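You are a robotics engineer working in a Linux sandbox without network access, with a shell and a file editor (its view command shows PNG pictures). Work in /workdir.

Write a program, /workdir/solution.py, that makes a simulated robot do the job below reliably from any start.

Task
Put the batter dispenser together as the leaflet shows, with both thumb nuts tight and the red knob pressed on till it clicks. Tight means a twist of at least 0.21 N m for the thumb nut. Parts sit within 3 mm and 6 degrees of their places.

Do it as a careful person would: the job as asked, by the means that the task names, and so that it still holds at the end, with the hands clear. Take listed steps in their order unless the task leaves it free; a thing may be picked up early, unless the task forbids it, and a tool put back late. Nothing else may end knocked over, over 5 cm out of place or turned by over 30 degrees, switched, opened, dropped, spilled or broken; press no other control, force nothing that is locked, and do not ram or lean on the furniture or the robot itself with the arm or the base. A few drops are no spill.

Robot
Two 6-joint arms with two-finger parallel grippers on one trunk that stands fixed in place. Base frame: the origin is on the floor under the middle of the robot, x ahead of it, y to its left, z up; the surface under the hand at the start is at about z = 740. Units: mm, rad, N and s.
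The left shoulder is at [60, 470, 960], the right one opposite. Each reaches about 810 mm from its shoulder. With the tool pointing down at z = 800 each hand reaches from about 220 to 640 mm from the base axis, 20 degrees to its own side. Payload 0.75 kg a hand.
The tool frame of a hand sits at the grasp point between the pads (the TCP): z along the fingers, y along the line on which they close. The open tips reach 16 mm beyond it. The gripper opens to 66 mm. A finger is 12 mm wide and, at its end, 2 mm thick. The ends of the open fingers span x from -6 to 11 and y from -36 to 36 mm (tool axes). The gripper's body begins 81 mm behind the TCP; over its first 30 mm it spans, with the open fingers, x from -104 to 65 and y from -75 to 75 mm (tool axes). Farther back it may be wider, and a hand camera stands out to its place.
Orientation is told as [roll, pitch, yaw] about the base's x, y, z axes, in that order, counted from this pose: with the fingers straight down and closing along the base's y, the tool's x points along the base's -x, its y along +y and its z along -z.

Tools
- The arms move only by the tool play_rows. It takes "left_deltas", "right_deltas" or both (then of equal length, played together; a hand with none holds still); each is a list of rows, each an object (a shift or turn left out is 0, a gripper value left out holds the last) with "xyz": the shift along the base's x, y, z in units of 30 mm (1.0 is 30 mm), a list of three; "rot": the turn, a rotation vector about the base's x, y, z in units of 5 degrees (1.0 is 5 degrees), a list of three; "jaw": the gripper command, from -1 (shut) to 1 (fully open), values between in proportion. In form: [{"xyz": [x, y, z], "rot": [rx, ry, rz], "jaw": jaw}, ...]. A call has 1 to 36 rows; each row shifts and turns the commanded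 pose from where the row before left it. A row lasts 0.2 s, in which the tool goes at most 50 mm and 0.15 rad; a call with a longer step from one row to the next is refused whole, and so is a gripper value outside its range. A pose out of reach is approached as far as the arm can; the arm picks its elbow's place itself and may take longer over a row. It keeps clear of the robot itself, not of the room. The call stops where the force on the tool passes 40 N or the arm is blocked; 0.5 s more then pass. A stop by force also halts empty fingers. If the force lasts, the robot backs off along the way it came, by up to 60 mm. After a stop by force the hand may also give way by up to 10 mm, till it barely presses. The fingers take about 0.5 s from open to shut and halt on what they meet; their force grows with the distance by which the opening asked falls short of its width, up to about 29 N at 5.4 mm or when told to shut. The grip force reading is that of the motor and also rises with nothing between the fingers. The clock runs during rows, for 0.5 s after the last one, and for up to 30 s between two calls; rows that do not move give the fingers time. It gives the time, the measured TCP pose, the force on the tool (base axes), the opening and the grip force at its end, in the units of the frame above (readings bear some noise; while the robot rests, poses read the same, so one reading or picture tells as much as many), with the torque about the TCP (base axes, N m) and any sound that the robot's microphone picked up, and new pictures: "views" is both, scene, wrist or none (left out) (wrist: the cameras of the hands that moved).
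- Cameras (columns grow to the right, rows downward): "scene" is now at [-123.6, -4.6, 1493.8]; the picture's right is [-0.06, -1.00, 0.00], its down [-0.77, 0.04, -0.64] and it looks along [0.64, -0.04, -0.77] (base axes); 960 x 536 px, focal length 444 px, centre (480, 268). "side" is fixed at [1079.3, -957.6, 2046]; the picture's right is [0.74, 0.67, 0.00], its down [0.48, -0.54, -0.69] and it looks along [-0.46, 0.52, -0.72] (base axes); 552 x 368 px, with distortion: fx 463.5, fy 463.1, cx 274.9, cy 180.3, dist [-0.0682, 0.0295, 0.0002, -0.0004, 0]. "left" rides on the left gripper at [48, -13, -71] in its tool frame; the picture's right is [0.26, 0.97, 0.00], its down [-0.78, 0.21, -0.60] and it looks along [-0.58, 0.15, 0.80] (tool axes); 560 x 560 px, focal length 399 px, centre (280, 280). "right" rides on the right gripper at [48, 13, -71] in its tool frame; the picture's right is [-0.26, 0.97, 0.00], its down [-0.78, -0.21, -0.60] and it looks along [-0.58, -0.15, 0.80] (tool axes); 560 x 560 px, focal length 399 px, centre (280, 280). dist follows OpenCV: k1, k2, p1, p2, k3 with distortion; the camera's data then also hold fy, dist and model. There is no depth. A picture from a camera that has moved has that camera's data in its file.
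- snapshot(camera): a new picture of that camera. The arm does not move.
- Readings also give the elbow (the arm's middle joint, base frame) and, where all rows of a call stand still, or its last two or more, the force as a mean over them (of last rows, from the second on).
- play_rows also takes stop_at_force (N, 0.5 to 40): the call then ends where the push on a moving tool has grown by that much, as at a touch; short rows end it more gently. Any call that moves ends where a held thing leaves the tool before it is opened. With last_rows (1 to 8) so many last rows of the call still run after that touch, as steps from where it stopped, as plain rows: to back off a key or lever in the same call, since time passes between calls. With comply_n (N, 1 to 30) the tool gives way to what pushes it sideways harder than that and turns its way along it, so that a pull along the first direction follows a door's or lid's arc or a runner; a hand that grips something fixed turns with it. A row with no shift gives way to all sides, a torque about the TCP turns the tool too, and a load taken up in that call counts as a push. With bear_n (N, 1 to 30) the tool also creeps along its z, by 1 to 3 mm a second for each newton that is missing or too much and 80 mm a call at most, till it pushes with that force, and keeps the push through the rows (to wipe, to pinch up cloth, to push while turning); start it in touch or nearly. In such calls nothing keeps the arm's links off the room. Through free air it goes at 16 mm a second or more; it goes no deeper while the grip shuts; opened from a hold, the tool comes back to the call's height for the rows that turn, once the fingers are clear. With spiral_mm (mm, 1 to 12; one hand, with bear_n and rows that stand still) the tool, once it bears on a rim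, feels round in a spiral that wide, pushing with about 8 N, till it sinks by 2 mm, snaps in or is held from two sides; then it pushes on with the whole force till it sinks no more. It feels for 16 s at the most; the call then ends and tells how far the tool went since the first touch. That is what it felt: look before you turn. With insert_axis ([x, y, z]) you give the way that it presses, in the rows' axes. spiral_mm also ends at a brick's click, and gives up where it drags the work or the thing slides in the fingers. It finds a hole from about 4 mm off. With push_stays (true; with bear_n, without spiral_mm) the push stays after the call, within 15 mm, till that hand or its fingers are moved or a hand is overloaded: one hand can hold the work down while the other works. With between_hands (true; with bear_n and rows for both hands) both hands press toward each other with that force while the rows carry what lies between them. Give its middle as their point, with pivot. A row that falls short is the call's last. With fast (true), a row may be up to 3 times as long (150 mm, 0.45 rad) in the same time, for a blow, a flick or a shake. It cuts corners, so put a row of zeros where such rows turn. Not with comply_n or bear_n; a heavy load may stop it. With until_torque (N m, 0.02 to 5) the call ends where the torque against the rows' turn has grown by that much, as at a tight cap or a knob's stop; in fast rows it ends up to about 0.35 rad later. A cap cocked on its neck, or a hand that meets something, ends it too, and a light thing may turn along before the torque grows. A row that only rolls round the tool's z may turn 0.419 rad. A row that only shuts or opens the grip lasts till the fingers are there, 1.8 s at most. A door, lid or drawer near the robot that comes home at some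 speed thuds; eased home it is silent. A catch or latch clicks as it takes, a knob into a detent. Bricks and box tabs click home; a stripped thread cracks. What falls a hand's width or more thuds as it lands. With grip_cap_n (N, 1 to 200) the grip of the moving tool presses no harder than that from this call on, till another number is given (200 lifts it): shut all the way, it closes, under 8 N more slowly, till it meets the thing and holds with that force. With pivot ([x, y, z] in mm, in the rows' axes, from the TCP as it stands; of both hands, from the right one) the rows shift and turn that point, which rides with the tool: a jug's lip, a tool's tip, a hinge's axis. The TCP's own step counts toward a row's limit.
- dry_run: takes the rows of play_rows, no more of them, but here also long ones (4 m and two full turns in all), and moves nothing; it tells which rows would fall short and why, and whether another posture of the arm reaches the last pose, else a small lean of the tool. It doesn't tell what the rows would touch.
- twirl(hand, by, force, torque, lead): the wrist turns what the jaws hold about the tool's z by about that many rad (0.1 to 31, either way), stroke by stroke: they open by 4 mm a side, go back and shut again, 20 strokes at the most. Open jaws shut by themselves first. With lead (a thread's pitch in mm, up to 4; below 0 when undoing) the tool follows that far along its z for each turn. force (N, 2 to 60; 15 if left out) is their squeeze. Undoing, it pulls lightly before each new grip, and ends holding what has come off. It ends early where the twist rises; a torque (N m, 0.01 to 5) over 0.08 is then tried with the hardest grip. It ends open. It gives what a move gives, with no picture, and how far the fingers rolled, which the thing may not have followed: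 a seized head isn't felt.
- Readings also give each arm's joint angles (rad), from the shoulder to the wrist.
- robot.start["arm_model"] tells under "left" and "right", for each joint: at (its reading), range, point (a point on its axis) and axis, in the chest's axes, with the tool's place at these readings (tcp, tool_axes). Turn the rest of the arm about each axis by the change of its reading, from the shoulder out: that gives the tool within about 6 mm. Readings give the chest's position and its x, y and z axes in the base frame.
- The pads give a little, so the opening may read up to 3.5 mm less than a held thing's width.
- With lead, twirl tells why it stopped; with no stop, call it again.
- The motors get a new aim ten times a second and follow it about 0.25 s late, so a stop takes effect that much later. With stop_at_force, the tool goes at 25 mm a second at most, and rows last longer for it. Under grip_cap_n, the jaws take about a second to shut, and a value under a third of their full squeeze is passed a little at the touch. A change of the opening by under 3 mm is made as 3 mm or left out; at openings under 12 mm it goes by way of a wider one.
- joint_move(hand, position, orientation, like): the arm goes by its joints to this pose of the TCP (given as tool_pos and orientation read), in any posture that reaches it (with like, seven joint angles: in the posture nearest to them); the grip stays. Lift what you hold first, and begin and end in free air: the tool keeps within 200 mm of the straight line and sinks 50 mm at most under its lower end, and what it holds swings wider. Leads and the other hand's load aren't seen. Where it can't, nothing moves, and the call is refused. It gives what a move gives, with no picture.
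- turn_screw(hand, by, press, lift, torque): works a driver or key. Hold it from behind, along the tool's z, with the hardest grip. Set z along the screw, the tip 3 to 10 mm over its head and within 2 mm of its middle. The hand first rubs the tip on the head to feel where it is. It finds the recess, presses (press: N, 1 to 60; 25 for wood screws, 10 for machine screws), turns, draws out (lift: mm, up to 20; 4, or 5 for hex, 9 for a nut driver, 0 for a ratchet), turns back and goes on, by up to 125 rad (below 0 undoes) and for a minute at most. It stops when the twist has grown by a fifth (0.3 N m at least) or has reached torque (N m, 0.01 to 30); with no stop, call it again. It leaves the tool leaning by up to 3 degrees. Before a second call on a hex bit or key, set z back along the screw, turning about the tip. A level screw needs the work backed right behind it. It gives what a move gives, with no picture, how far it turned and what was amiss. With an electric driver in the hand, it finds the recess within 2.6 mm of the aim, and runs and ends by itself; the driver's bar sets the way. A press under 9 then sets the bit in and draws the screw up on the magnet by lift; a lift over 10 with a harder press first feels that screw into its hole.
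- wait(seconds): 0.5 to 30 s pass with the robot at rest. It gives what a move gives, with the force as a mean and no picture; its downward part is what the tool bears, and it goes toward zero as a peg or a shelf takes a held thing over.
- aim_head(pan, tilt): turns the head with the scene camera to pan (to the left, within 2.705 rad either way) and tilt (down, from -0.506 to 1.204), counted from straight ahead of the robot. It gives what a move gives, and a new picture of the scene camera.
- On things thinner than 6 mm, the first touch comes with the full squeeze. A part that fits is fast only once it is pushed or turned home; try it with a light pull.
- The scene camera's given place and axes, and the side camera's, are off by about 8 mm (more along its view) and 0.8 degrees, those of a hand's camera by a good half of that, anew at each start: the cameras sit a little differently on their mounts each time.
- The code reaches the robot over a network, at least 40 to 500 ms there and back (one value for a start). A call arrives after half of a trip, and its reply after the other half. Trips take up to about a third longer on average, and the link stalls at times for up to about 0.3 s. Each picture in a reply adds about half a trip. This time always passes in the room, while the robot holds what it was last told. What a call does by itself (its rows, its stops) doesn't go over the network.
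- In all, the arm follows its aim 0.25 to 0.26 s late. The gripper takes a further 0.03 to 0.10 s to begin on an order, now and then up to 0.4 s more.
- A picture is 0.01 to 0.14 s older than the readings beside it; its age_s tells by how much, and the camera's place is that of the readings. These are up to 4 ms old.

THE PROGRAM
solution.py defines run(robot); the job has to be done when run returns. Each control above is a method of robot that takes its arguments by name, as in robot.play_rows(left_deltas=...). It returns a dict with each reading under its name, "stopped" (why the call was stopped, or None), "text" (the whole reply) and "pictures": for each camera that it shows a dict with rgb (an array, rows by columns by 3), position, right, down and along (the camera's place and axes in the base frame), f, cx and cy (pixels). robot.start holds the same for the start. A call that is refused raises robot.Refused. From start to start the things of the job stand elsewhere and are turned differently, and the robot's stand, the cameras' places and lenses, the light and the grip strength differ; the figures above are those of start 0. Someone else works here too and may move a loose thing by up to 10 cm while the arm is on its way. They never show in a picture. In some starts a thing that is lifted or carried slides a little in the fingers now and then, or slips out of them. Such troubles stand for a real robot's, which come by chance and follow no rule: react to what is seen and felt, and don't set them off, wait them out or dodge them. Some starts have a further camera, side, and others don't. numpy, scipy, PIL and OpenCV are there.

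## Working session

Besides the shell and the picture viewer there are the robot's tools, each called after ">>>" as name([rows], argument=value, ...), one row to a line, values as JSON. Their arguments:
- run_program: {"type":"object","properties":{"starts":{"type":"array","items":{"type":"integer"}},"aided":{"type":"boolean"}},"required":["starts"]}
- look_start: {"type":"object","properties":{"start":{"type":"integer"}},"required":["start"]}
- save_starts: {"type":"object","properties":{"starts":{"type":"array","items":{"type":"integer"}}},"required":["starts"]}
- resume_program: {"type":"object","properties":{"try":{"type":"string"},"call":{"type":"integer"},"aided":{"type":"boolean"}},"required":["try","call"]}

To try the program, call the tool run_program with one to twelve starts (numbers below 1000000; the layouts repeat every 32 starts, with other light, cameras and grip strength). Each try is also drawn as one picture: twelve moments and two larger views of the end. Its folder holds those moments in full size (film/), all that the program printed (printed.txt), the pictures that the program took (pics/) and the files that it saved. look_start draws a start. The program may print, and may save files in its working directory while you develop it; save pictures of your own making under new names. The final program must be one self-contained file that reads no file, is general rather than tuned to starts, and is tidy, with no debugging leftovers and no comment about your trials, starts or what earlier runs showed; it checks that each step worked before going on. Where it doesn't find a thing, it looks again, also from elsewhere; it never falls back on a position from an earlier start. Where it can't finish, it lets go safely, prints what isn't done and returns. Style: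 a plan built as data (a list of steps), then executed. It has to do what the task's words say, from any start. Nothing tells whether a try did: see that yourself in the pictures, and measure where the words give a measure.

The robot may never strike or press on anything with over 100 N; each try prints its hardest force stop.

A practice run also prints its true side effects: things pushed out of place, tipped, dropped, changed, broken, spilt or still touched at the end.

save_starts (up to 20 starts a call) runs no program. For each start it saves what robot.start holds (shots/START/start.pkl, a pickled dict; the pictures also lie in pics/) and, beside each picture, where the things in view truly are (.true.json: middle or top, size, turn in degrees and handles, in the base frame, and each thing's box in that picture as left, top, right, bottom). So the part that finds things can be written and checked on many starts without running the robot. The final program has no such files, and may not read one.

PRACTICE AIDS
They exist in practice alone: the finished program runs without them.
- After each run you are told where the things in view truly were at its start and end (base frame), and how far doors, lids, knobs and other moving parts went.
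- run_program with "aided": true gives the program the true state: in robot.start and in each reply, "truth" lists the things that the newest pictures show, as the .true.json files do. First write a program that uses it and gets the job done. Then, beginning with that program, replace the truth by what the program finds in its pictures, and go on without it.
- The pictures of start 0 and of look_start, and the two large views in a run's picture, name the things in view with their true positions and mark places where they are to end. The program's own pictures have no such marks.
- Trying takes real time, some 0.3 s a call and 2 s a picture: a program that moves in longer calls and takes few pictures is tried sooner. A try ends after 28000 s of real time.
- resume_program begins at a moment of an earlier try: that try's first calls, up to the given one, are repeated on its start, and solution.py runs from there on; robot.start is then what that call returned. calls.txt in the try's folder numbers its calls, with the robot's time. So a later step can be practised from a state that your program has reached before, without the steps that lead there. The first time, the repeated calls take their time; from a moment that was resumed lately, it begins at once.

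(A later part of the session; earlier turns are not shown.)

>>> run_program(starts=[1], aided=true)

```text
start 1: the program ran to its end; ended at 155 s after 74 calls; force stops 0; side effects: none; picture: runs/022_start1/film.png
truly, at the start (base frame, mm): dispenser base middle [423.0, -20.0, 759.0], turned -88.0 degrees; drip catcher middle [309.0, 282.0, 758.0], turned 113.0 degrees; square post middle [530.0, -195.0, 829.0], turned -90.0 degrees; square post middle [530.0, -270.0, 829.0], turned -90.0 degrees; batter funnel middle [505.0, 185.0, 800.0], turned -90.0 degrees; valve rod middle [435.0, -270.0, 815.0], turned -90.0 degrees; coil spring middle [456.0, -226.0, 763.0], turned -14.0 degrees; portion ring middle [540.0, -151.0, 757.0], turned -80.0 degrees; bridge bar middle [311.0, -28.0, 754.0], turned -92.0 degrees; thumb nut middle [255.0, -57.0, 748.0], turned -75.0 degrees; thumb nut middle [335.0, 147.0, 756.0], turned 78.0 degrees; lift knob middle [254.0, -176.0, 751.0], turned 4.0 degrees
truly, at the end (base frame, mm): dispenser base middle [423.0, -20.0, 759.0], turned -88.0 degrees; drip catcher middle [422.0, -21.0, 767.0], turned -24.0 degrees; square post middle [420.0, 92.0, 776.0], turned 4.0 degrees; square post middle [530.0, -270.0, 829.0], turned -90.0 degrees; batter funnel middle [505.0, 185.0, 800.0], turned -90.0 degrees; valve rod middle [435.0, -270.0, 815.0], turned -90.0 degrees; coil spring middle [456.0, -226.0, 763.0], turned -14.0 degrees; portion ring middle [540.0, -151.0, 757.0], turned -80.0 degrees; bridge bar middle [311.0, -28.0, 754.0], turned -92.0 degrees; thumb nut middle [255.0, -57.0, 748.0], turned -75.0 degrees; thumb nut middle [335.0, 147.0, 756.0], turned 78.0 degrees; lift knob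 middle [254.0, -176.0, 751.0], turned 4.0 degrees; number ball middle [315.0, 420.0, 762.0], turned -90.0 degrees; number ball middle [315.0, 365.0, 762.0], turned -90.0 degrees; number ball middle [315.0, 475.0, 762.0], turned -90.0 degrees; number ball middle [370.0, 392.0, 762.0], turned -90.0 degrees
-0.24  0.2 ] [0.13 0.11 0.23 0.61 0.24 1.42] 0.73
[20] held cup [ 1.5  -1.03 -0.26 -0.03 -0.07  0.02] [0.13 0.12 0.22 0.48 0.25 0.95] 0.66
[23] cup [ 0.71 -1.25  0.25 -0.28 -0.16  0.18]
   TRUE drip catcher [424.0, -20.0, 767.0] -27.0 0 [754.0, 780.0]
[26] carry post right 1.59 [ -0.    -0.54 123.93] 30.0
[29] refit post [ 0.41 -1.21  0.15  0.02  0.45  0.21] [1.13 0.19 0.66 0.23 1.22 1.03] 0.71
[33] gripped post 11.0 [ 0.18 -0.32  1.15  0.19  0.12 -0.07] [-0.19 -0.41 -0.   -0.1   0.11 -0.06]
[35] held post [-0.22 -0.01  0.12 -0.44 -1.19 -0.16] [1.15 0.24 1.41 0.49 1.59 0.84] 0.75
[38] held post [-0.36  0.35  0.19 -0.08 -0.46  0.11] [0.87 0.22 0.97 0.36 1.18 0.65] 0.86
[38] refit base [0. 0. 0. 0. 0. 0.] [1.  1.  0.5 0.1 0.1 0.3] 0.0
[41] peck [0. 0.] [ 1.3   5.82  0.89  1.08 -0.37 -0.08] [-4.  -4.7  1.2]
[44] peck [0. 0.] [ 2.31  5.19  0.6   1.21 -0.61 -0.04] [2.4 2.3 2.2]
[47] peck [0. 0.] [ 1.46  3.33  0.96  0.67 -0.3   0.03] [-3.  -2.8  2.6]
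[53] peck [0. 0.] [ 0.78  2.42  0.46  0.44 -0.21  0.03] [-0.6 -0.5  3.5]
[59] peck [0. 0.] [ 0.85  3.33  0.57  0.67 -0.25 -0.11] [-3.9 -3.5  0.3]
[64] peck [0. 0.] [-0.88  1.92 -0.14  0.54 -0.06 -0.  ] [-2.6 -3.2  0.7]
[70] peck [0. 0.] [ 1.27 -0.27 -4.55  0.08 -0.09 -0.06] [1.9 1.3 1.5]
[71] post [ 2.68  0.69 -0.76  0.14 -0.19 -0.12] [-3.2 -3.1  0.1]
   TRUE square post [420.0, 92.0, 776.0] 4.0 109 [745.0, 808.0]
   TRUE square post [530.0, -270.0, 829.0] -90.0 0 [748.0, 911.0]
[74] carry post right 0.47 [  0.   4. 123.] 0.0
Traceback (most recent call last):
  File "solution.py", line 1035, in run
    try: experiment(LOG)
         ~~~~~~~~~~^^^^^
  File "solution.py", line 1076, in experiment
    arm,seat,v=carry_to(p,base.pose@frame([x,0,14]),36)
               ~~~~~~~~^^^^^^^^^^^^^^^^^^^^^^^^^^^^^^^^
  File "solution.py", line 1071, in carry_to
    c.pick(th,arm,grip); c.travel(arm,raised(seat,rise)@inverse(th.pose)); v=arm.look(); c.refit_held(th,[v],[1,.5,1,1,2,1]); return arm,seat,v
    ~~~~~~^^^^^^^^^^^^^
  File "solution.py", line 974, in pick
    self.travel(arm, thing.pose @ grip @ frame([0, 0, -45]), self.opening_for(thing))
    ~~~~~~~~~~~^^^^^^^^^^^^^^^^^^^^^^^^^^^^^^^^^^^^^^^^^^^^^^^^^^^^^^^^^^^^^^^^^^^^^^
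  File "solution.py", line 896, in travel
    way = self.clutter(arm).route(arm, goal, max(arm.opening, opening or 0), self.held(arm))
  File "solution.py", line 860, in route
    raise Trouble(f"no free way for the {arm.name} arm")
<run_path>.Trouble: no free way for the right arm

calls 74 cpu 10
```

```bash
cd /workdir && ls && wc -l src/*.py dev/tail.py dev/o.py && cat mk.sh && ls runs | tail -5
```

```text
dev
last.sh
mk.sh
pics
runs
shots
solution.py
src
start0
tmp
  160 src/10_base.py
  121 src/20_shape.py
  107 src/25_parts.py
   92 src/30_view.py
   93 src/32_fit.py
   56 src/35_calib.py
  156 src/40_arm.py
   76 src/50_room.py
   69 src/60_cell.py
   85 src/70_skills.py
   47 dev/tail.py
   42 dev/o.py
 1104 total
cat src/*.py dev/tail.py $1 > solution.py
018_start1
019_start1
020_start1
021_start1
022_start1
```

```bash
cd /workdir && cat src/10_base.py src/20_shape.py src/25_parts.py
```

```text
"""Puts the batter dispenser together with two soft, uncalibrated arms.

The program first calibrates both arms from their hand cameras' pictures. It
then finds every part by fitting a model of its edges to those pictures, and
works through PLAN. Lengths are mm; a pose is a 4 x 4 matrix.
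"""
from functools import cached_property

import cv2
import numpy as np
from scipy import ndimage
from scipy.sparse.csgraph import dijkstra
from scipy.spatial import cKDTree
from scipy.spatial.transform import Rotation

HANDS = ("left", "right")
TABLE = 740.0
DOWN = np.diag([-1.0, 1.0, -1.0])
UP = np.array([0.0, 0.0, 1.0])
norm = np.linalg.norm


class Trouble(Exception):
    """A step did not go as it should."""


# ---------------------------------------------------------------- geometry

def frame(p=(0, 0, 0), R=None):
    """Pose(s) from position(s) and rotation(s)."""
    p = np.asarray(p, float)
    R = np.eye(3) if R is None else R
    T = np.zeros(np.broadcast_shapes(p.shape[:-1], R.shape[:-2]) + (4, 4))
    T[..., :3, :3], T[..., :3, 3], T[..., 3, 3] = R, p, 1
    return T


def inverse(T):
    R = np.swapaxes(T[..., :3, :3], -1, -2)
    return frame(-(R @ T[..., :3, 3:])[..., 0], R)


def carry(T, points):
    """The points, given in the frame(s) T, in T's parent frame."""
    points = np.asarray(points, float)
    if points.ndim == 1:
        return T[..., :3, :3] @ points + T[..., :3, 3]
    return points @ np.swapaxes(T[..., :3, :3], -1, -2) + T[..., None, :3, 3]


def about(axis, angle):
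    """Rotation(s) by angle (rad) about the axis 0, 1 or 2."""
    c, s = np.cos(angle), np.sin(angle)
    R = np.zeros(np.shape(angle) + (3, 3))
    i, j = (axis + 1) % 3, (axis + 2) % 3
    R[..., axis, axis] = 1
    R[..., i, i], R[..., i, j], R[..., j, i], R[..., j, j] = c, -s, s, c
    return R


def spin(degrees):
    return about(2, np.radians(degrees))


def turn(degrees):
    """Rotation from a rotation vector in degrees."""
    return cv2.Rodrigues(np.radians(np.asarray(degrees, float)))[0]


def turn_of(R):
    return np.degrees(Rotation.from_matrix(R).as_rotvec())


def unit(v):
    return v / (norm(v, axis=-1, keepdims=True) + 1e-12)


def nudge(T, x):
    """T shifted by x[:3] and turned by x[3:] about its own origin, in the parent's axes."""
    return frame(T[:3, 3] + x[:3], turn(x[3:]) @ T[:3, :3])


def gap(A, B):
    """The nudge that takes B to A."""
    return np.r_[A[:3, 3] - B[:3, 3], turn_of(A[:3, :3] @ B[:3, :3].T)]


def raised(T, dz):
    return frame([0, 0, dz]) @ T


def pointing(heading, lean=0.0):
    """Tool axes with the fingers down, their tips leaning by `lean` toward `heading`."""
    return spin(heading) @ about(1, -np.radians(lean)) @ DOWN


def tilt_of(T):
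    return np.degrees(np.arccos(np.clip(T[2, 2], -1, 1)))


def yaw_of(T):
    return np.degrees(np.arctan2(T[1, 0], T[0, 0]))


def grid(*axes):
    """Every combination of the given values, one to a row."""
    return np.stack(np.meshgrid(*axes, indexing="ij"), -1).reshape(-1, len(axes)).astype(float)


def read_pose(reply, hand):
    R = Rotation.from_euler("xyz", reply[hand + "_orientation"]).as_matrix()
    return frame(reply[hand + "_tool_pos"], R @ DOWN)


class Links:
    """An arm's kinematics as the motors read them, with the elbow up."""

    LOW = np.array([-2.0, -1.2, 0.5, -1.7, 0.3, -2.8])
    HIGH = np.array([2.0, 1.17, 2.7, 1.7, 2.1, 2.8])

    def __init__(self, start, hand):
        model = start["arm_model"][hand]
        shoulder, elbow, wrist = np.array(model["point"])[[1, 3, 5]]
        self.shoulder = shoulder + start["chest position"]
        self.upper, self.fore = norm(elbow - shoulder), norm(wrist - elbow)
        self.hand = norm(model["tcp"] - wrist)
        out = unit((wrist - shoulder)[:2]) @ (elbow - shoulder)[:2]
        self.bend = np.arctan2(out, (elbow - shoulder)[2]) - model["at"][1]

    def chain(self, q):
        """Tool pose, elbow, wrist and the forearm's axes."""
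        plane = about(2, q[..., 0])
        elbow = self.shoulder + self.upper * (plane @ about(1, q[..., 1] + self.bend))[..., 2]
        fore = plane @ about(1, q[..., 1] + q[..., 2])
        wrist = elbow + self.fore * fore[..., 2]
        R = fore @ about(2, q[..., 3]) @ about(1, q[..., 4]) @ about(2, q[..., 5])
        return frame(wrist + self.hand * R[..., 2], R), elbow, wrist, fore

    def pose(self, q):
        return self.chain(np.asarray(q, float))[0]

    def joints(self, T):
        """Joint angles for the pose(s); NaN where out of reach."""
        w = T[..., :3, 3] - self.hand * T[..., :3, 2] - self.shoulder
        out, high = np.hypot(w[..., 0], w[..., 1]), w[..., 2]
        a, b = self.upper, self.fore
        with np.errstate(invalid="ignore"):
            fold = np.arccos((out ** 2 + high ** 2 - a * a - b * b) / (2 * a * b))
        q1 = np.arctan2(w[..., 1], w[..., 0])
        q2 = np.arctan2(out, high) - np.arctan2(b * np.sin(fold), a + b * np.cos(fold)) - self.bend
        q3 = fold + self.bend
        M = np.swapaxes(about(2, q1) @ about(1, q2 + q3), -1, -2) @ T[..., :3, :3]
        return np.stack([q1, q2, q3, np.arctan2(M[..., 1, 2], M[..., 0, 2]),
                         np.arccos(np.clip(M[..., 2, 2], -1, 1)),
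                         np.arctan2(M[..., 2, 1], -M[..., 2, 0])], -1)

    def room(self, q):
        """How far (rad) the joints are inside their limits; negative where they are not."""
        return np.nan_to_num(np.minimum(q - self.LOW, self.HIGH - q).min(-1), nan=-1)

# ---------------------------------------------------------------- shapes

class Shape:
    """A rigid thing made of boxes and turned profiles, with its foot at z = 0."""

    def __init__(self, colour=None):
        self.colour = colour
        self.lines, self.circles, self.cones, self.boxes = [], [], [], []
        self.skin = np.zeros((0, 3))

    def loop(self, x, y, z, half_x, half_y):
        """Draws a level rectangle."""
        corners = [(x + a * half_x, y + b * half_y, z) for a, b in [(-1, -1), (1, -1), (1, 1), (-1, 1)]]
        self.lines += list(zip(corners, corners[1:] + corners[:1]))
        return self

    def circle(self, x, y, z, radius):
        """Draws a level circle."""
        self.circles.append((x, y, z, radius, 0, 1, 0, -1))
        return self

    def box(self, x, y, z0, z1, half_x, half_y, foot=True):
        self.loop(x, y, z1, half_x, half_y)
        if foot:
            self.loop(x, y, z0, half_x, half_y)
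            self.lines += [(corner, corner[:2] + (z1,)) for corner, _ in self.lines[-4:]]
        low, high = np.array([x - half_x, y - half_y, z0]), np.array([x + half_x, y + half_y, z1])
        self.boxes.append((low, high))
        points = grid(*[np.linspace(a, b, int((b - a) / 4) + 2) for a, b in zip(low, high)])
        self.skin = np.vstack([self.skin, points[((points == low) | (points == high)).any(1)]])
        return self

    def lathe(self, profile, x=0, y=0, hidden=()):
        """Adds a turned profile of (radius, height) points; the `hidden` ones show no crease."""
        profile = np.array(profile, float)
        normals = unit(np.diff(profile, axis=0))[:, ::-1] * [1, -1]
        for i, (radius, z) in enumerate(profile):
            before, after = normals[max(i - 1, 0)], normals[min(i, len(normals) - 1)]
            if radius == 0 or i in hidden:
                continue
            if 0 < i < len(normals) and before @ after > 0.75:
                self.circles.append((x, y, z, radius, *before, *after))
            else:
                self.circle(x, y, z, radius)
        for a, b in zip(profile, profile[1:]):
            self.cones.append((x, y, *a, *b))
            for radius, z in np.linspace(a, b, int(norm(b - a) / 4) + 2):
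                angle = np.linspace(0, 2 * np.pi, int(radius * 1.5) + 4, endpoint=False)
                ring = np.c_[x + radius * np.cos(angle), y + radius * np.sin(angle), z + 0 * angle]
                self.skin = np.vstack([self.skin, ring])
        return self

    @cached_property
    def middle(self):
        return (self.skin.min(0) + self.skin.max(0)) / 2

    @cached_property
    def corners(self):
        """A thinned-out skin."""
        return self.skin[np.unique(np.round(self.skin / 9), axis=0, return_index=True)[1]]

    @cached_property
    def length(self):
        """About how long its edges are in all."""
        return (sum(norm(np.subtract(a, b)) for a, b in self.lines) + sum(6.3 * c[3] for c in self.circles)
                + sum(2 * abs(c[5] - c[3]) for c in self.cones))

    def outline(self, eye, step):
        """Points on the edges that can be seen from `eye`, and the edges' directions there."""
        lines = list(self.lines)
        for x, y, r0, z0, r1, z1 in self.cones:
            if z0 != z1:
                reach = (r0 + (r1 - r0) * (eye[2] - z0) / (z1 - z0)) / (np.hypot(eye[0] - x, eye[1] - y) + 1e-6)
                for side in (-1, 1) if abs(reach) < 1 else ():
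                    angle = np.arctan2(eye[1] - y, eye[0] - x) + side * np.arccos(reach)
                    c, s = np.cos(angle), np.sin(angle)
                    lines.append([(x + r0 * c, y + r0 * s, z0), (x + r1 * c, y + r1 * s, z1)])
        points, ways = [], []
        for a, b in np.array(lines, float).reshape(-1, 2, 3):
            n = max(1, round(norm(b - a) / step))
            points.append(a + (np.arange(n)[:, None] + 0.5) / n * (b - a))
            ways.append(np.tile(unit(b - a), (n, 1)))
        for x, y, z, radius, r0, z0, r1, z1 in self.circles:
            angle = np.linspace(0, 2 * np.pi, max(8, round(2 * np.pi * radius / step)), endpoint=False)
            out = np.c_[np.cos(angle), np.sin(angle), 0 * angle]
            ring = (x, y, z) + radius * out
            across, above = ((eye - ring) * out).sum(1), eye[2] - z
            rim = (across * r0 + above * z0) * (across * r1 + above * z1) < 0
            points.append(ring[rim])
            ways.append(np.cross(UP, out[rim]))
        points, ways = np.vstack(points), np.vstack(ways)
        seen = ~self.hides(points, eye) & (norm(np.cross(ways, unit(eye - points)), axis=1) > 0.2)
        return points[seen], ways[seen]

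    def hides(self, points, eye):
        """Which of the points this shape hides from `eye`."""
        far = norm(eye - points, axis=1)
        way = (eye - points) / far[:, None]
        hit = np.zeros(len(points), bool)
        with np.errstate(all="ignore"):
            for low, high in self.boxes:
                a, b = (low + 0.1 - points) / way, (high - 0.1 - points) / way
                enter, leave = np.minimum(a, b).max(1), np.maximum(a, b).min(1)
                hit |= (leave > enter) & (leave > 0) & (enter < far)
            for x, y, r0, z0, r1, z1 in self.cones:
                flat = points[:, :2] - (x, y)
                if z0 == z1:
                    t = (z0 - points[:, 2]) / way[:, 2]
                    radius = norm(flat + t[:, None] * way[:, :2], axis=1)
                    hit |= (t > 0.5) & (t < far) & ((radius - r0) * (radius - r1) < 0)
                    continue
                slope = (r1 - r0) / (z1 - z0)
                radius = r0 + slope * (points[:, 2] - z0)
                a = (way[:, :2] ** 2).sum(1) - (slope * way[:, 2]) ** 2
                b = (flat * way[:, :2]).sum(1) - radius * slope * way[:, 2]
                root = np.sqrt(b * b - a * ((flat ** 2).sum(1) - radius ** 2))
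                for t in ((root - b) / a, (-root - b) / a):
                    z = points[:, 2] + t * way[:, 2]
                    hit |= (t > 0.5) & (t < far) & ((z - z0) * (z - z1) < 0)
        return hit

# ---------------------------------------------------------------- the kit

SPAN = 78.0


def base_shape():
    shape = Shape("teal").box(0, 0, 0, 14, 94.4, 54.2, foot=False).lathe([(31.5, 14), (31.5, 18), (28.5, 18), (28.5, 14)], hidden=(0, 3))
    for x in (-SPAN, SPAN):
        shape.box(x, 0, 14, 38, 10.9, 10.9).loop(x, 0, 38, 6.2, 6.2)
    return shape


def funnel_shape():
    shape = Shape().lathe([(12, 0), (12, 12), (54, 66.5), (54, 105), (52, 105), (52, 67.5), (10, 13)], hidden=(6,))
    for x in (-SPAN, SPAN):
        shape.box(x * 73.3 / SPAN, 0, 97.5, 105, 19.7, 13).circle(x, 0, 105, 3.75)
    return shape


def bar_shape():
    shape = Shape("teal").box(0, 0, 0, 8, 93, 13)
    for x, radius in [(-SPAN, 3.4), (0, 4.7), (SPAN, 3.4)]:
        shape.circle(x, 0, 8, radius)
    return shape


def workplace_shape():
    shape = Shape().box(424.7, -232.2, 740, 748, 149.3, 82.1, foot=False).box(424.7, 182, 740, 748, 149.3, 82, foot=False)
    for y in (-195, -270):
        shape.box(530, y, 748, 767.3, 11.3, 11.3)
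    return shape.lathe([(15.8, 748), (15.8, 759.3)], 435, -270)


def fixture_points():
    """The workplace, the leaflets behind it and the neighbouring kit, as points to keep clear of."""
    more = Shape().lathe([(27.3, 748), (27.3, 760.5), (12, 760.5)], 505, 185).lathe([(4, 748), (4, 760)], 435, -195)
    more.box(310, -65, 740, 750, 26, 5).box(310, 15, 740, 750, 26, 5).box(310, -25, 740, 746, 5, 40)
    more.box(425, 430, 740, 748, 150, 85).box(342, 420, 748, 770, 36, 64).lathe([(55, 748), (55, 823), (0, 823)], 510, 405)
    leaflets = grid(np.arange(0, 272, 7), np.arange(-330, 900, 8))
    beyond = grid(np.arange(260, 600, 12), np.arange(540, 900, 12), [790])
    return np.vstack([WORKPLACE.skin, more.skin, beyond,
                      np.c_[587 + 0.58 * leaflets[:, 0], leaflets[:, 1], TABLE + leaflets[:, 0]]])


BALL = [(12 * np.sin(a), 12 - 12 * np.cos(a)) for a in np.radians([0, 27, 54, 81, 108, 135, 160])]
BASE, FUNNEL, BAR, WORKPLACE = base_shape(), funnel_shape(), bar_shape(), workplace_shape()
CUP = Shape().lathe([(0, 0), (26, 0), (26, 26), (24, 26), (24, 2), (0, 2)])
POST = Shape().box(0, 0, 0, 137, 6, 6).lathe([(3, 137), (3, 163), (0, 163)], hidden=(0,))
ROD = Shape().lathe(BALL + [(4, 70), (14, 70), (14, 73), (4, 73), (4, 134), (0, 134)], hidden=(7, 10))
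SPRING = Shape().lathe([(7.3, 0), (7.3, 30), (5.5, 30)])
RING = Shape("red").lathe([(8.5, 0), (13.5, 0), (13.5, 18), (8.5, 18), (8.5, 0)], hidden=(4,))
NUT = Shape("dark").lathe([(3.3, 0), (7, 0), (7, 5), (13.7, 5), (13.7, 17), (3.3, 17), (3.3, 0)], hidden=(6,))
KNOB = Shape("red").lathe([(4, 0), (15, 0), (15, 17), (13.8, 19.4), (10.6, 21.3), (5.7, 22.5), (0, 23)])

PAD = np.array([4.0, 0.0, 8.0])
ROUND = np.arange(0, 360, 15)
LEANS = np.r_[np.arange(-40, 81, 10), np.arange(90, 301, 15)]


def holds(points, headings, leans=LEANS):
    """Tool poses, in a part's frame, that have the pads' middle at one of its points."""
    return np.array([frame(point, pointing(heading, lean)) @ frame(-PAD)
                     for point in points for heading in headings for lean in leans])


class Kind:
    """A sort of part: its shape, how it may be held, and the turns that leave it looking the same."""

    def __init__(self, name, shape, width, grips, turns, flips=False, force=200):
        self.name, self.shape, self.width, self.grips, self.force = name, shape, width, grips, force
        self.turns = frame(R=spin(np.array(turns, float)))
        if flips:
            self.turns = np.vstack([self.turns, self.turns @ frame(2 * shape.middle, about(0, np.pi))])


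def on_axis(*heights):
    return [(0, 0, z) for z in heights]


RIM_GRIPS = np.vstack([holds([carry(frame(R=spin(a)), [53, 0, 96])], [a - 90, a + 90], LEANS[:13])
                       for a in (36, 54, 72, 90, 108, 126, 144, -36, -54, -72, -90, -108, -126, -144)])
KINDS = {kind.name: kind for kind in [
    Kind("base", BASE, 22, holds([(-SPAN, 0, 28), (SPAN, 0, 28)], ROUND[::6], LEANS[:11]), [0, 180]),
    Kind("cup", CUP, 52, holds(on_axis(16), ROUND), ROUND, force=14),
    Kind("post", POST, 12, holds(on_axis(75, 95, 115), ROUND[::6]), ROUND[::6]),
    Kind("funnel", FUNNEL, 3, RIM_GRIPS, [0, 180]),
    Kind("rod", ROD, 8, holds(on_axis(108, 122), ROUND), ROUND),
    Kind("spring", SPRING, 15, holds(on_axis(20), ROUND), ROUND, flips=True, force=14),
    Kind("ring", RING, 27, holds(on_axis(12), ROUND), ROUND, flips=True),
    Kind("bar", BAR, 26, holds([(x, 0, 9) for x in (-40, -20, 0, 20, 40)], [0, 180]), [0, 180]),
    Kind("nut", NUT, 27, holds(on_axis(12), ROUND), ROUND),
    Kind("knob", KNOB, 30, holds(on_axis(13), ROUND), ROUND),
]}


class Thing:
    """One part, and where it is: at `pose` in the room, or at `pose` in the hand of `arm`."""

    def __init__(self, kind):
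        self.kind, self.shape, self.name = KINDS[kind], KINDS[kind].shape, kind
        self.pose = self.arm = None
        self.views = []

    @property
    def world(self):
        return self.pose if self.arm is None else self.arm.tool @ self.pose
```

```bash
cd /workdir && cat src/30_view.py src/32_fit.py src/35_calib.py
```

```text
# ---------------------------------------------------------------- pictures

FINGER = np.array([(-1, 0.3, 16), (8.5, 0.3, 16), (-1, 2, 16), (8.5, 2, 16),
                   (-15, 3, -55), (31, 3, -55), (-12, 25, -55), (27, 25, -55)])


class View:
    """A hand camera's picture, with the joint angles at which it was taken."""

    def __init__(self, reply, arm):
        picture = reply["pictures"][arm.name]
        self.arm, self.rgb, self.f = arm, picture["rgb"], picture["f"]
        self.centre = np.array([picture["cx"], picture["cy"]]) - 0.5
        axes = np.c_[picture["right"], picture["down"], picture["along"]]
        tool = read_pose(reply, arm.name)
        self.q = arm.links.joints(tool)
        self.mount = inverse(tool) @ frame(picture["position"], Rotation.from_matrix(axes).as_matrix())
        self.opening = reply[arm.name + "_gripper_width"]
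        self.soft = cv2.GaussianBlur(self.rgb.astype(np.float32), (0, 0), 0.7)
        self.spots = self.distances = None
        self.locate()

    def locate(self):
        """Works out the camera's pose and what the fingers hide, by the arm's present calibration."""
        self.tool, self.camera = self.arm.place(self.q), self.arm.camera(self.q, self.mount)
        self.eye = self.camera[:3, 3]
        hidden = np.zeros(self.rgb.shape[:2], np.uint8)
        for side in (-1, 1):
            corners = (FINGER + [0, self.opening / 2, 0]) * [1, side, 1]
            hull = cv2.convexHull(self.project(carry(self.tool, corners)).astype(np.int32))
            cv2.fillConvexPoly(hidden, hull, 1)
        hidden[int(420 + 2 * self.opening):] = 1
        self.free = cv2.dilate(hidden, np.ones((13, 13), np.uint8)) == 0

    def project(self, points):
        Q = (points - self.eye) @ self.camera[:3, :3]
        return self.f * Q[..., :2] / np.maximum(Q[..., 2:], 1e-3) + self.centre

    def rays(self, pixels):
        flat = (np.asarray(pixels, float) - self.centre) / self.f
        return unit(np.concatenate([flat, np.ones_like(flat[..., :1])], -1)) @ self.camera[:3, :3].T

    def shows(self, pixels, margin=3):
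        size = np.array(self.free.shape[::-1])
        inside = ((pixels > margin) & (pixels < size - 1 - margin)).all(-1)
        at = np.where(inside[..., None], pixels, 0).astype(int)
        return inside & self.free[at[..., 1], at[..., 0]]

    def features(self):
        """Pixels and descriptions of the picture's distinct spots."""
        if self.spots is None:
            mask = ndimage.binary_erosion(self.free, iterations=8).astype(np.uint8)
            sift = cv2.SIFT_create(900, contrastThreshold=0.012)
            keys, marks = sift.detectAndCompute(cv2.cvtColor(self.rgb, cv2.COLOR_RGB2GRAY), mask)
            marks = np.sqrt(marks / marks.sum(1, keepdims=True)) if keys else None
            self.spots = np.array([key.pt for key in keys]).reshape(-1, 2) - 0.25, marks
        return self.spots

    def edge_distance(self, pixels, normals):
        """How far (pixels) it is to the nearest edge that runs the same way."""
        if self.distances is None:
            tone = np.log(cv2.GaussianBlur(self.soft, (0, 0), 0.9) + 25)
            dx, dy = (cv2.Sobel(tone, cv2.CV_32F, *order) / 8 for order in [(1, 0), (0, 1)])
            channel = (dx * dx + dy * dy).argmax(2)[..., None]
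            dx, dy = (np.take_along_axis(d, channel, 2)[..., 0] for d in (dx, dy))
            least = max(0.009, 2.5 * np.median(np.hypot(dx, dy)[self.free]))
            edges = cv2.Canny((1e4 * dx).astype(np.int16), (1e4 * dy).astype(np.int16),
                              1e4 * least, 1.6e4 * least, L2gradient=True) > 0
            way = np.arctan2(dy, dx) * 8 / np.pi
            self.distances = np.zeros((8,) + edges.shape, np.uint8)
            for k in range(8):
                like = edges & self.free & (abs((way - k + 4) % 8 - 4) < 1)
                far = cv2.distanceTransform((~like).astype(np.uint8), cv2.DIST_L2, 3)
                self.distances[k] = np.minimum(4 * far, 255)
        x, y = (np.clip(pixels[..., i] + 0.5, 0, self.free.shape[1 - i] - 1).astype(int) for i in (0, 1))
        k = np.round(np.arctan2(normals[..., 1], normals[..., 0]) * 8 / np.pi).astype(int) % 8
        return self.distances[k, y, x] / np.float32(4)

    def edges_across(self, pixels, normals, reach):
        """Offsets and strengths (0 to 1) of the edges met within `reach` along each normal."""
        steps = np.arange(-reach - 1.5, reach + 1.51, 0.5)
        line = pixels[:, None] + steps[:, None] * normals[:, None]
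        along = (normals[:, ::-1] * [-1, 1])[:, None]
        tones = sum(cv2.remap(self.soft, (line + a * along).astype(np.float32), None, cv2.INTER_CUBIC,
                              borderMode=cv2.BORDER_REPLICATE) for a in (-1.5, 0, 1.5)) / 3
        slope = np.sqrt(((tones[:, 2:] - tones[:, :-2]) ** 2).mean(2))
        left, middle, right = slope[:, :-2], slope[:, 1:-1], slope[:, 2:]
        contrast = middle / (tones[:, 2:-2].mean(2) + 25)
        peak = (middle > left) & (middle >= right) & (contrast > 0.012)
        offset = steps[2:-2] + 0.25 * (left - right) / np.minimum(left - 2 * middle + right, -1e-9)
        return np.where(peak, offset, 0), np.where(peak, contrast / (contrast + 0.05), 0)

# ---------------------------------------------------------------- fitting shapes to pictures

class Sight:
    """The part of a shape's outline that one view would show, were the shape at `pose`.

    A held thing's pose is given in the tool's frame. `others` are the (shape, pose)
    of things in the room that may stand in the way.
    """

    def __init__(self, view, shape, pose, count, held=False, others=()):
        self.view, self.anchor = view, view.tool if held else np.eye(4)
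        world = self.anchor @ pose
        eye = carry(inverse(world), view.eye)
        points, ways = shape.outline(eye, shape.length / count)
        there = carry(world, points)
        seen = view.shows(view.project(there)) & (norm(there - view.eye, axis=1) > 20)
        for other, where in others:
            if seen.any():
                seen[seen] = ~other.hides(carry(inverse(where), there[seen]), carry(inverse(where), view.eye))
        self.points, self.ways = points[seen], ways[seen]

    def pixels(self, poses):
        """Where the outline falls in the picture, and its normals there."""
        world = self.anchor @ poses
        at = self.view.project(carry(world, self.points))
        along = unit(self.view.project(carry(world, self.points + 0.1 * self.ways)) - at)
        return at, along[..., ::-1] * [-1, 1]

    def matches(self, poses, slack):
        """For each pose, how many outline points have a like edge within `slack` pixels."""
        at, normals = self.pixels(poses)
        return np.exp(-0.5 * (self.view.edge_distance(at, normals) / slack) ** 2).sum(-1)


def polish(shape, pose, guess, spread, views, pivot, held=False, others=(), reaches=(6, 4, 3, 2, 2)):
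    """Draws the shape's outline onto the nearby edges, to a fraction of a pixel.

    The pose is held toward `guess` by `spread`: mm along, and degrees about, the
    parent's axes, turning about the shape's point `pivot`.
    """
    centred, wanted = pose @ frame(pivot), guess @ frame(pivot)
    for reach in reaches:
        pose, rows, offsets, strengths = centred @ frame(-pivot), [], [], []
        for view in views:
            sight = Sight(view, shape, pose, 400, held, others)
            if len(sight.points) == 0:
                continue
            at, normals = sight.pixels(pose)
            offset, strength = view.edges_across(at, normals, reach)
            rows.append(np.stack([((sight.pixels(nudge(centred, 0.01 * step) @ frame(-pivot))[0] - at)
                                   * normals).sum(1) / 0.01 for step in np.eye(6)], 1))
            offsets.append(offset)
            strengths.append(strength)
        if not rows:
            return pose, np.array(spread, float)
        J, offset, strength, x = np.vstack(rows), np.vstack(offsets), np.vstack(strengths), np.zeros(6)
        for scale in np.geomspace(0.5 * reach, max(0.2 * reach, 0.6), 6):
            share = strength * np.exp(-0.5 * ((offset - (J @ x)[:, None]) / scale) ** 2)
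            total = share.sum(1) + 1e-9
            weight = 0.15 * total / (total + 0.25) * np.minimum(1, 1.5 * share.max(1)) / max(scale, 1) ** 2
            H = J.T @ (weight[:, None] * J) + np.diag(np.power(spread, -2.0))
            pull = J.T @ (weight * (share * offset).sum(1) / total) - gap(centred, wanted) / np.square(spread)
            x = np.linalg.solve(H, pull)
        centred = nudge(centred, x)
    return centred @ frame(-pivot), np.sqrt(np.diag(np.linalg.inv(H)))


def agreement(shape, pose, views, held=False, others=()):
    """The share of the shape's visible outline that the pictures bear out."""
    sights = [Sight(view, shape, pose, 400, held, others) for view in views]
    return sum(s.matches(pose, 1.5) for s in sights) / (sum(len(s.points) for s in sights) + 10)


def fit(shape, guess, spread, views, pivot=None, held=False, others=()):
    """The pose near `guess` that fits the pictures best: by a narrowing random search, then polished."""
    pivot = shape.middle if pivot is None else np.asarray(pivot, float)
    spread, rng = np.array(spread, float), np.random.default_rng(0)
    centred = guess @ frame(pivot)

    def poses(x):
        turned = Rotation.from_rotvec(np.radians(x[:, 3:])).as_matrix() @ centred[:3, :3]
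        return frame(centred[:3, 3] + x[:, :3], turned) @ frame(-pivot)

    best = np.zeros((1, 6))
    for width, slack in [(1, 6), (0.5, 4), (0.3, 3), (0.15, 2), (0.08, 1.5)]:
        sights = [Sight(view, shape, poses(best)[0], 90, held, others) for view in views]
        x = np.vstack([best, best[rng.integers(len(best), size=700)] + width * spread * rng.normal(size=(700, 6))])
        score = sum(s.matches(poses(x), slack) for s in sights) / (sum(len(s.points) for s in sights) + 1)
        best = x[np.argsort(0.004 * ((x / spread) ** 2).sum(1) - score)[:10]]
    tried = [polish(shape, start, guess, spread, views, pivot, held, others) for start in (poses(best)[0], guess)]
    scores = [agreement(shape, pose, views, held, others) for pose, _ in tried]
    return tried[np.argmax(scores)] + (max(scores),)

# ---------------------------------------------------------------- calibration

def shared_spots(a, b):
    """Rays, each in its camera's axes, to up to 60 spots that two views share."""
    (u, marks_a), (v, marks_b) = a.features(), b.features()
    if min(len(u), len(v)) < 12:
        return np.zeros((0, 6))
    distance = np.sqrt(np.maximum(2 - 2 * marks_a @ marks_b.T, 0))
    best, second = np.partition(distance, 1)[:, :2].T
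    match = distance.argmin(1)
    keep = (best < 0.8 * second) & (distance.argmin(0)[match] == np.arange(len(u)))
    u, v, base = u[keep], v[match[keep]], a.eye - b.eye
    keep = abs(np.cross(a.rays(u), b.rays(v)) @ base) < 0.2 * norm(base) + 15
    u, v = u[keep], v[keep]
    if len(u) < 12 or norm(base) < 30:
        return np.zeros((0, 6))
    good = cv2.findEssentialMat((u - a.centre) / a.f, (v - b.centre) / b.f, np.eye(3), cv2.RANSAC, 0.999, 1 / a.f)[1]
    if good is None or good.sum() < max(12, 0.35 * len(u)):
        return np.zeros((0, 6))
    rays = np.c_[a.rays(u) @ a.camera[:3, :3], b.rays(v) @ b.camera[:3, :3]][good[:, 0] > 0]
    return rays[np.random.default_rng(0).permutation(len(rays))[:60]]


def calibrate(views, arms):
    """Finds the arms' errors (see Arm.error) under which the two rays to each spot meet.

    Gives how uncertain each error remains, as a share of its spread beforehand.
    """
    found = [(i, j, shared_spots(views[i], views[j])) for i in range(len(views)) for j in range(i)]
    one, two = np.repeat([pair[:2] for pair in found], [len(pair[2]) for pair in found], 0).T
    rays = np.vstack([pair[2] for pair in found])
    spread = np.tile(Arm.ERROR_SPREAD, len(arms))

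    def misses(x):
        for arm, error in zip(arms, x.reshape(len(arms), -1)):
            arm.error = error.copy()
        poses = np.array([view.arm.camera(view.q, view.mount) for view in views])
        a = (poses[one, :3, :3] @ rays[:, :3, None])[..., 0]
        b = (poses[two, :3, :3] @ rays[:, 3:, None])[..., 0]
        base = poses[one, :3, 3] - poses[two, :3, 3]
        across_a, across_b = np.cross(base, a), np.cross(base, b)
        return views[0].f * (across_a * b).sum(1) / np.hypot(norm(across_a, axis=1), norm(across_b, axis=1))

    x = np.concatenate([arm.error for arm in arms])
    for scale in (20, 12, 8, 5, 3, 2, 1.5, 1, 0.7, 0.7, 0.7):
        miss = misses(x)
        J = np.stack([(misses(x + 1e-3 * step) - miss) / 1e-3 for step in np.eye(len(x))], 1)
        weight = 0.1 / max(1, scale) ** 2 / (1 + (miss / scale) ** 2)
        H = J.T @ (weight[:, None] * J) + np.diag(spread ** -2)
        x = x - np.linalg.solve(H, J.T @ (weight * miss) + x / spread ** 2)
    calibrate.debug = np.median(abs(misses(x))), len(rays)
    misses(x)
    for view in views:
        view.locate()
    return np.sqrt(np.diag(np.linalg.inv(H))) / spread
```

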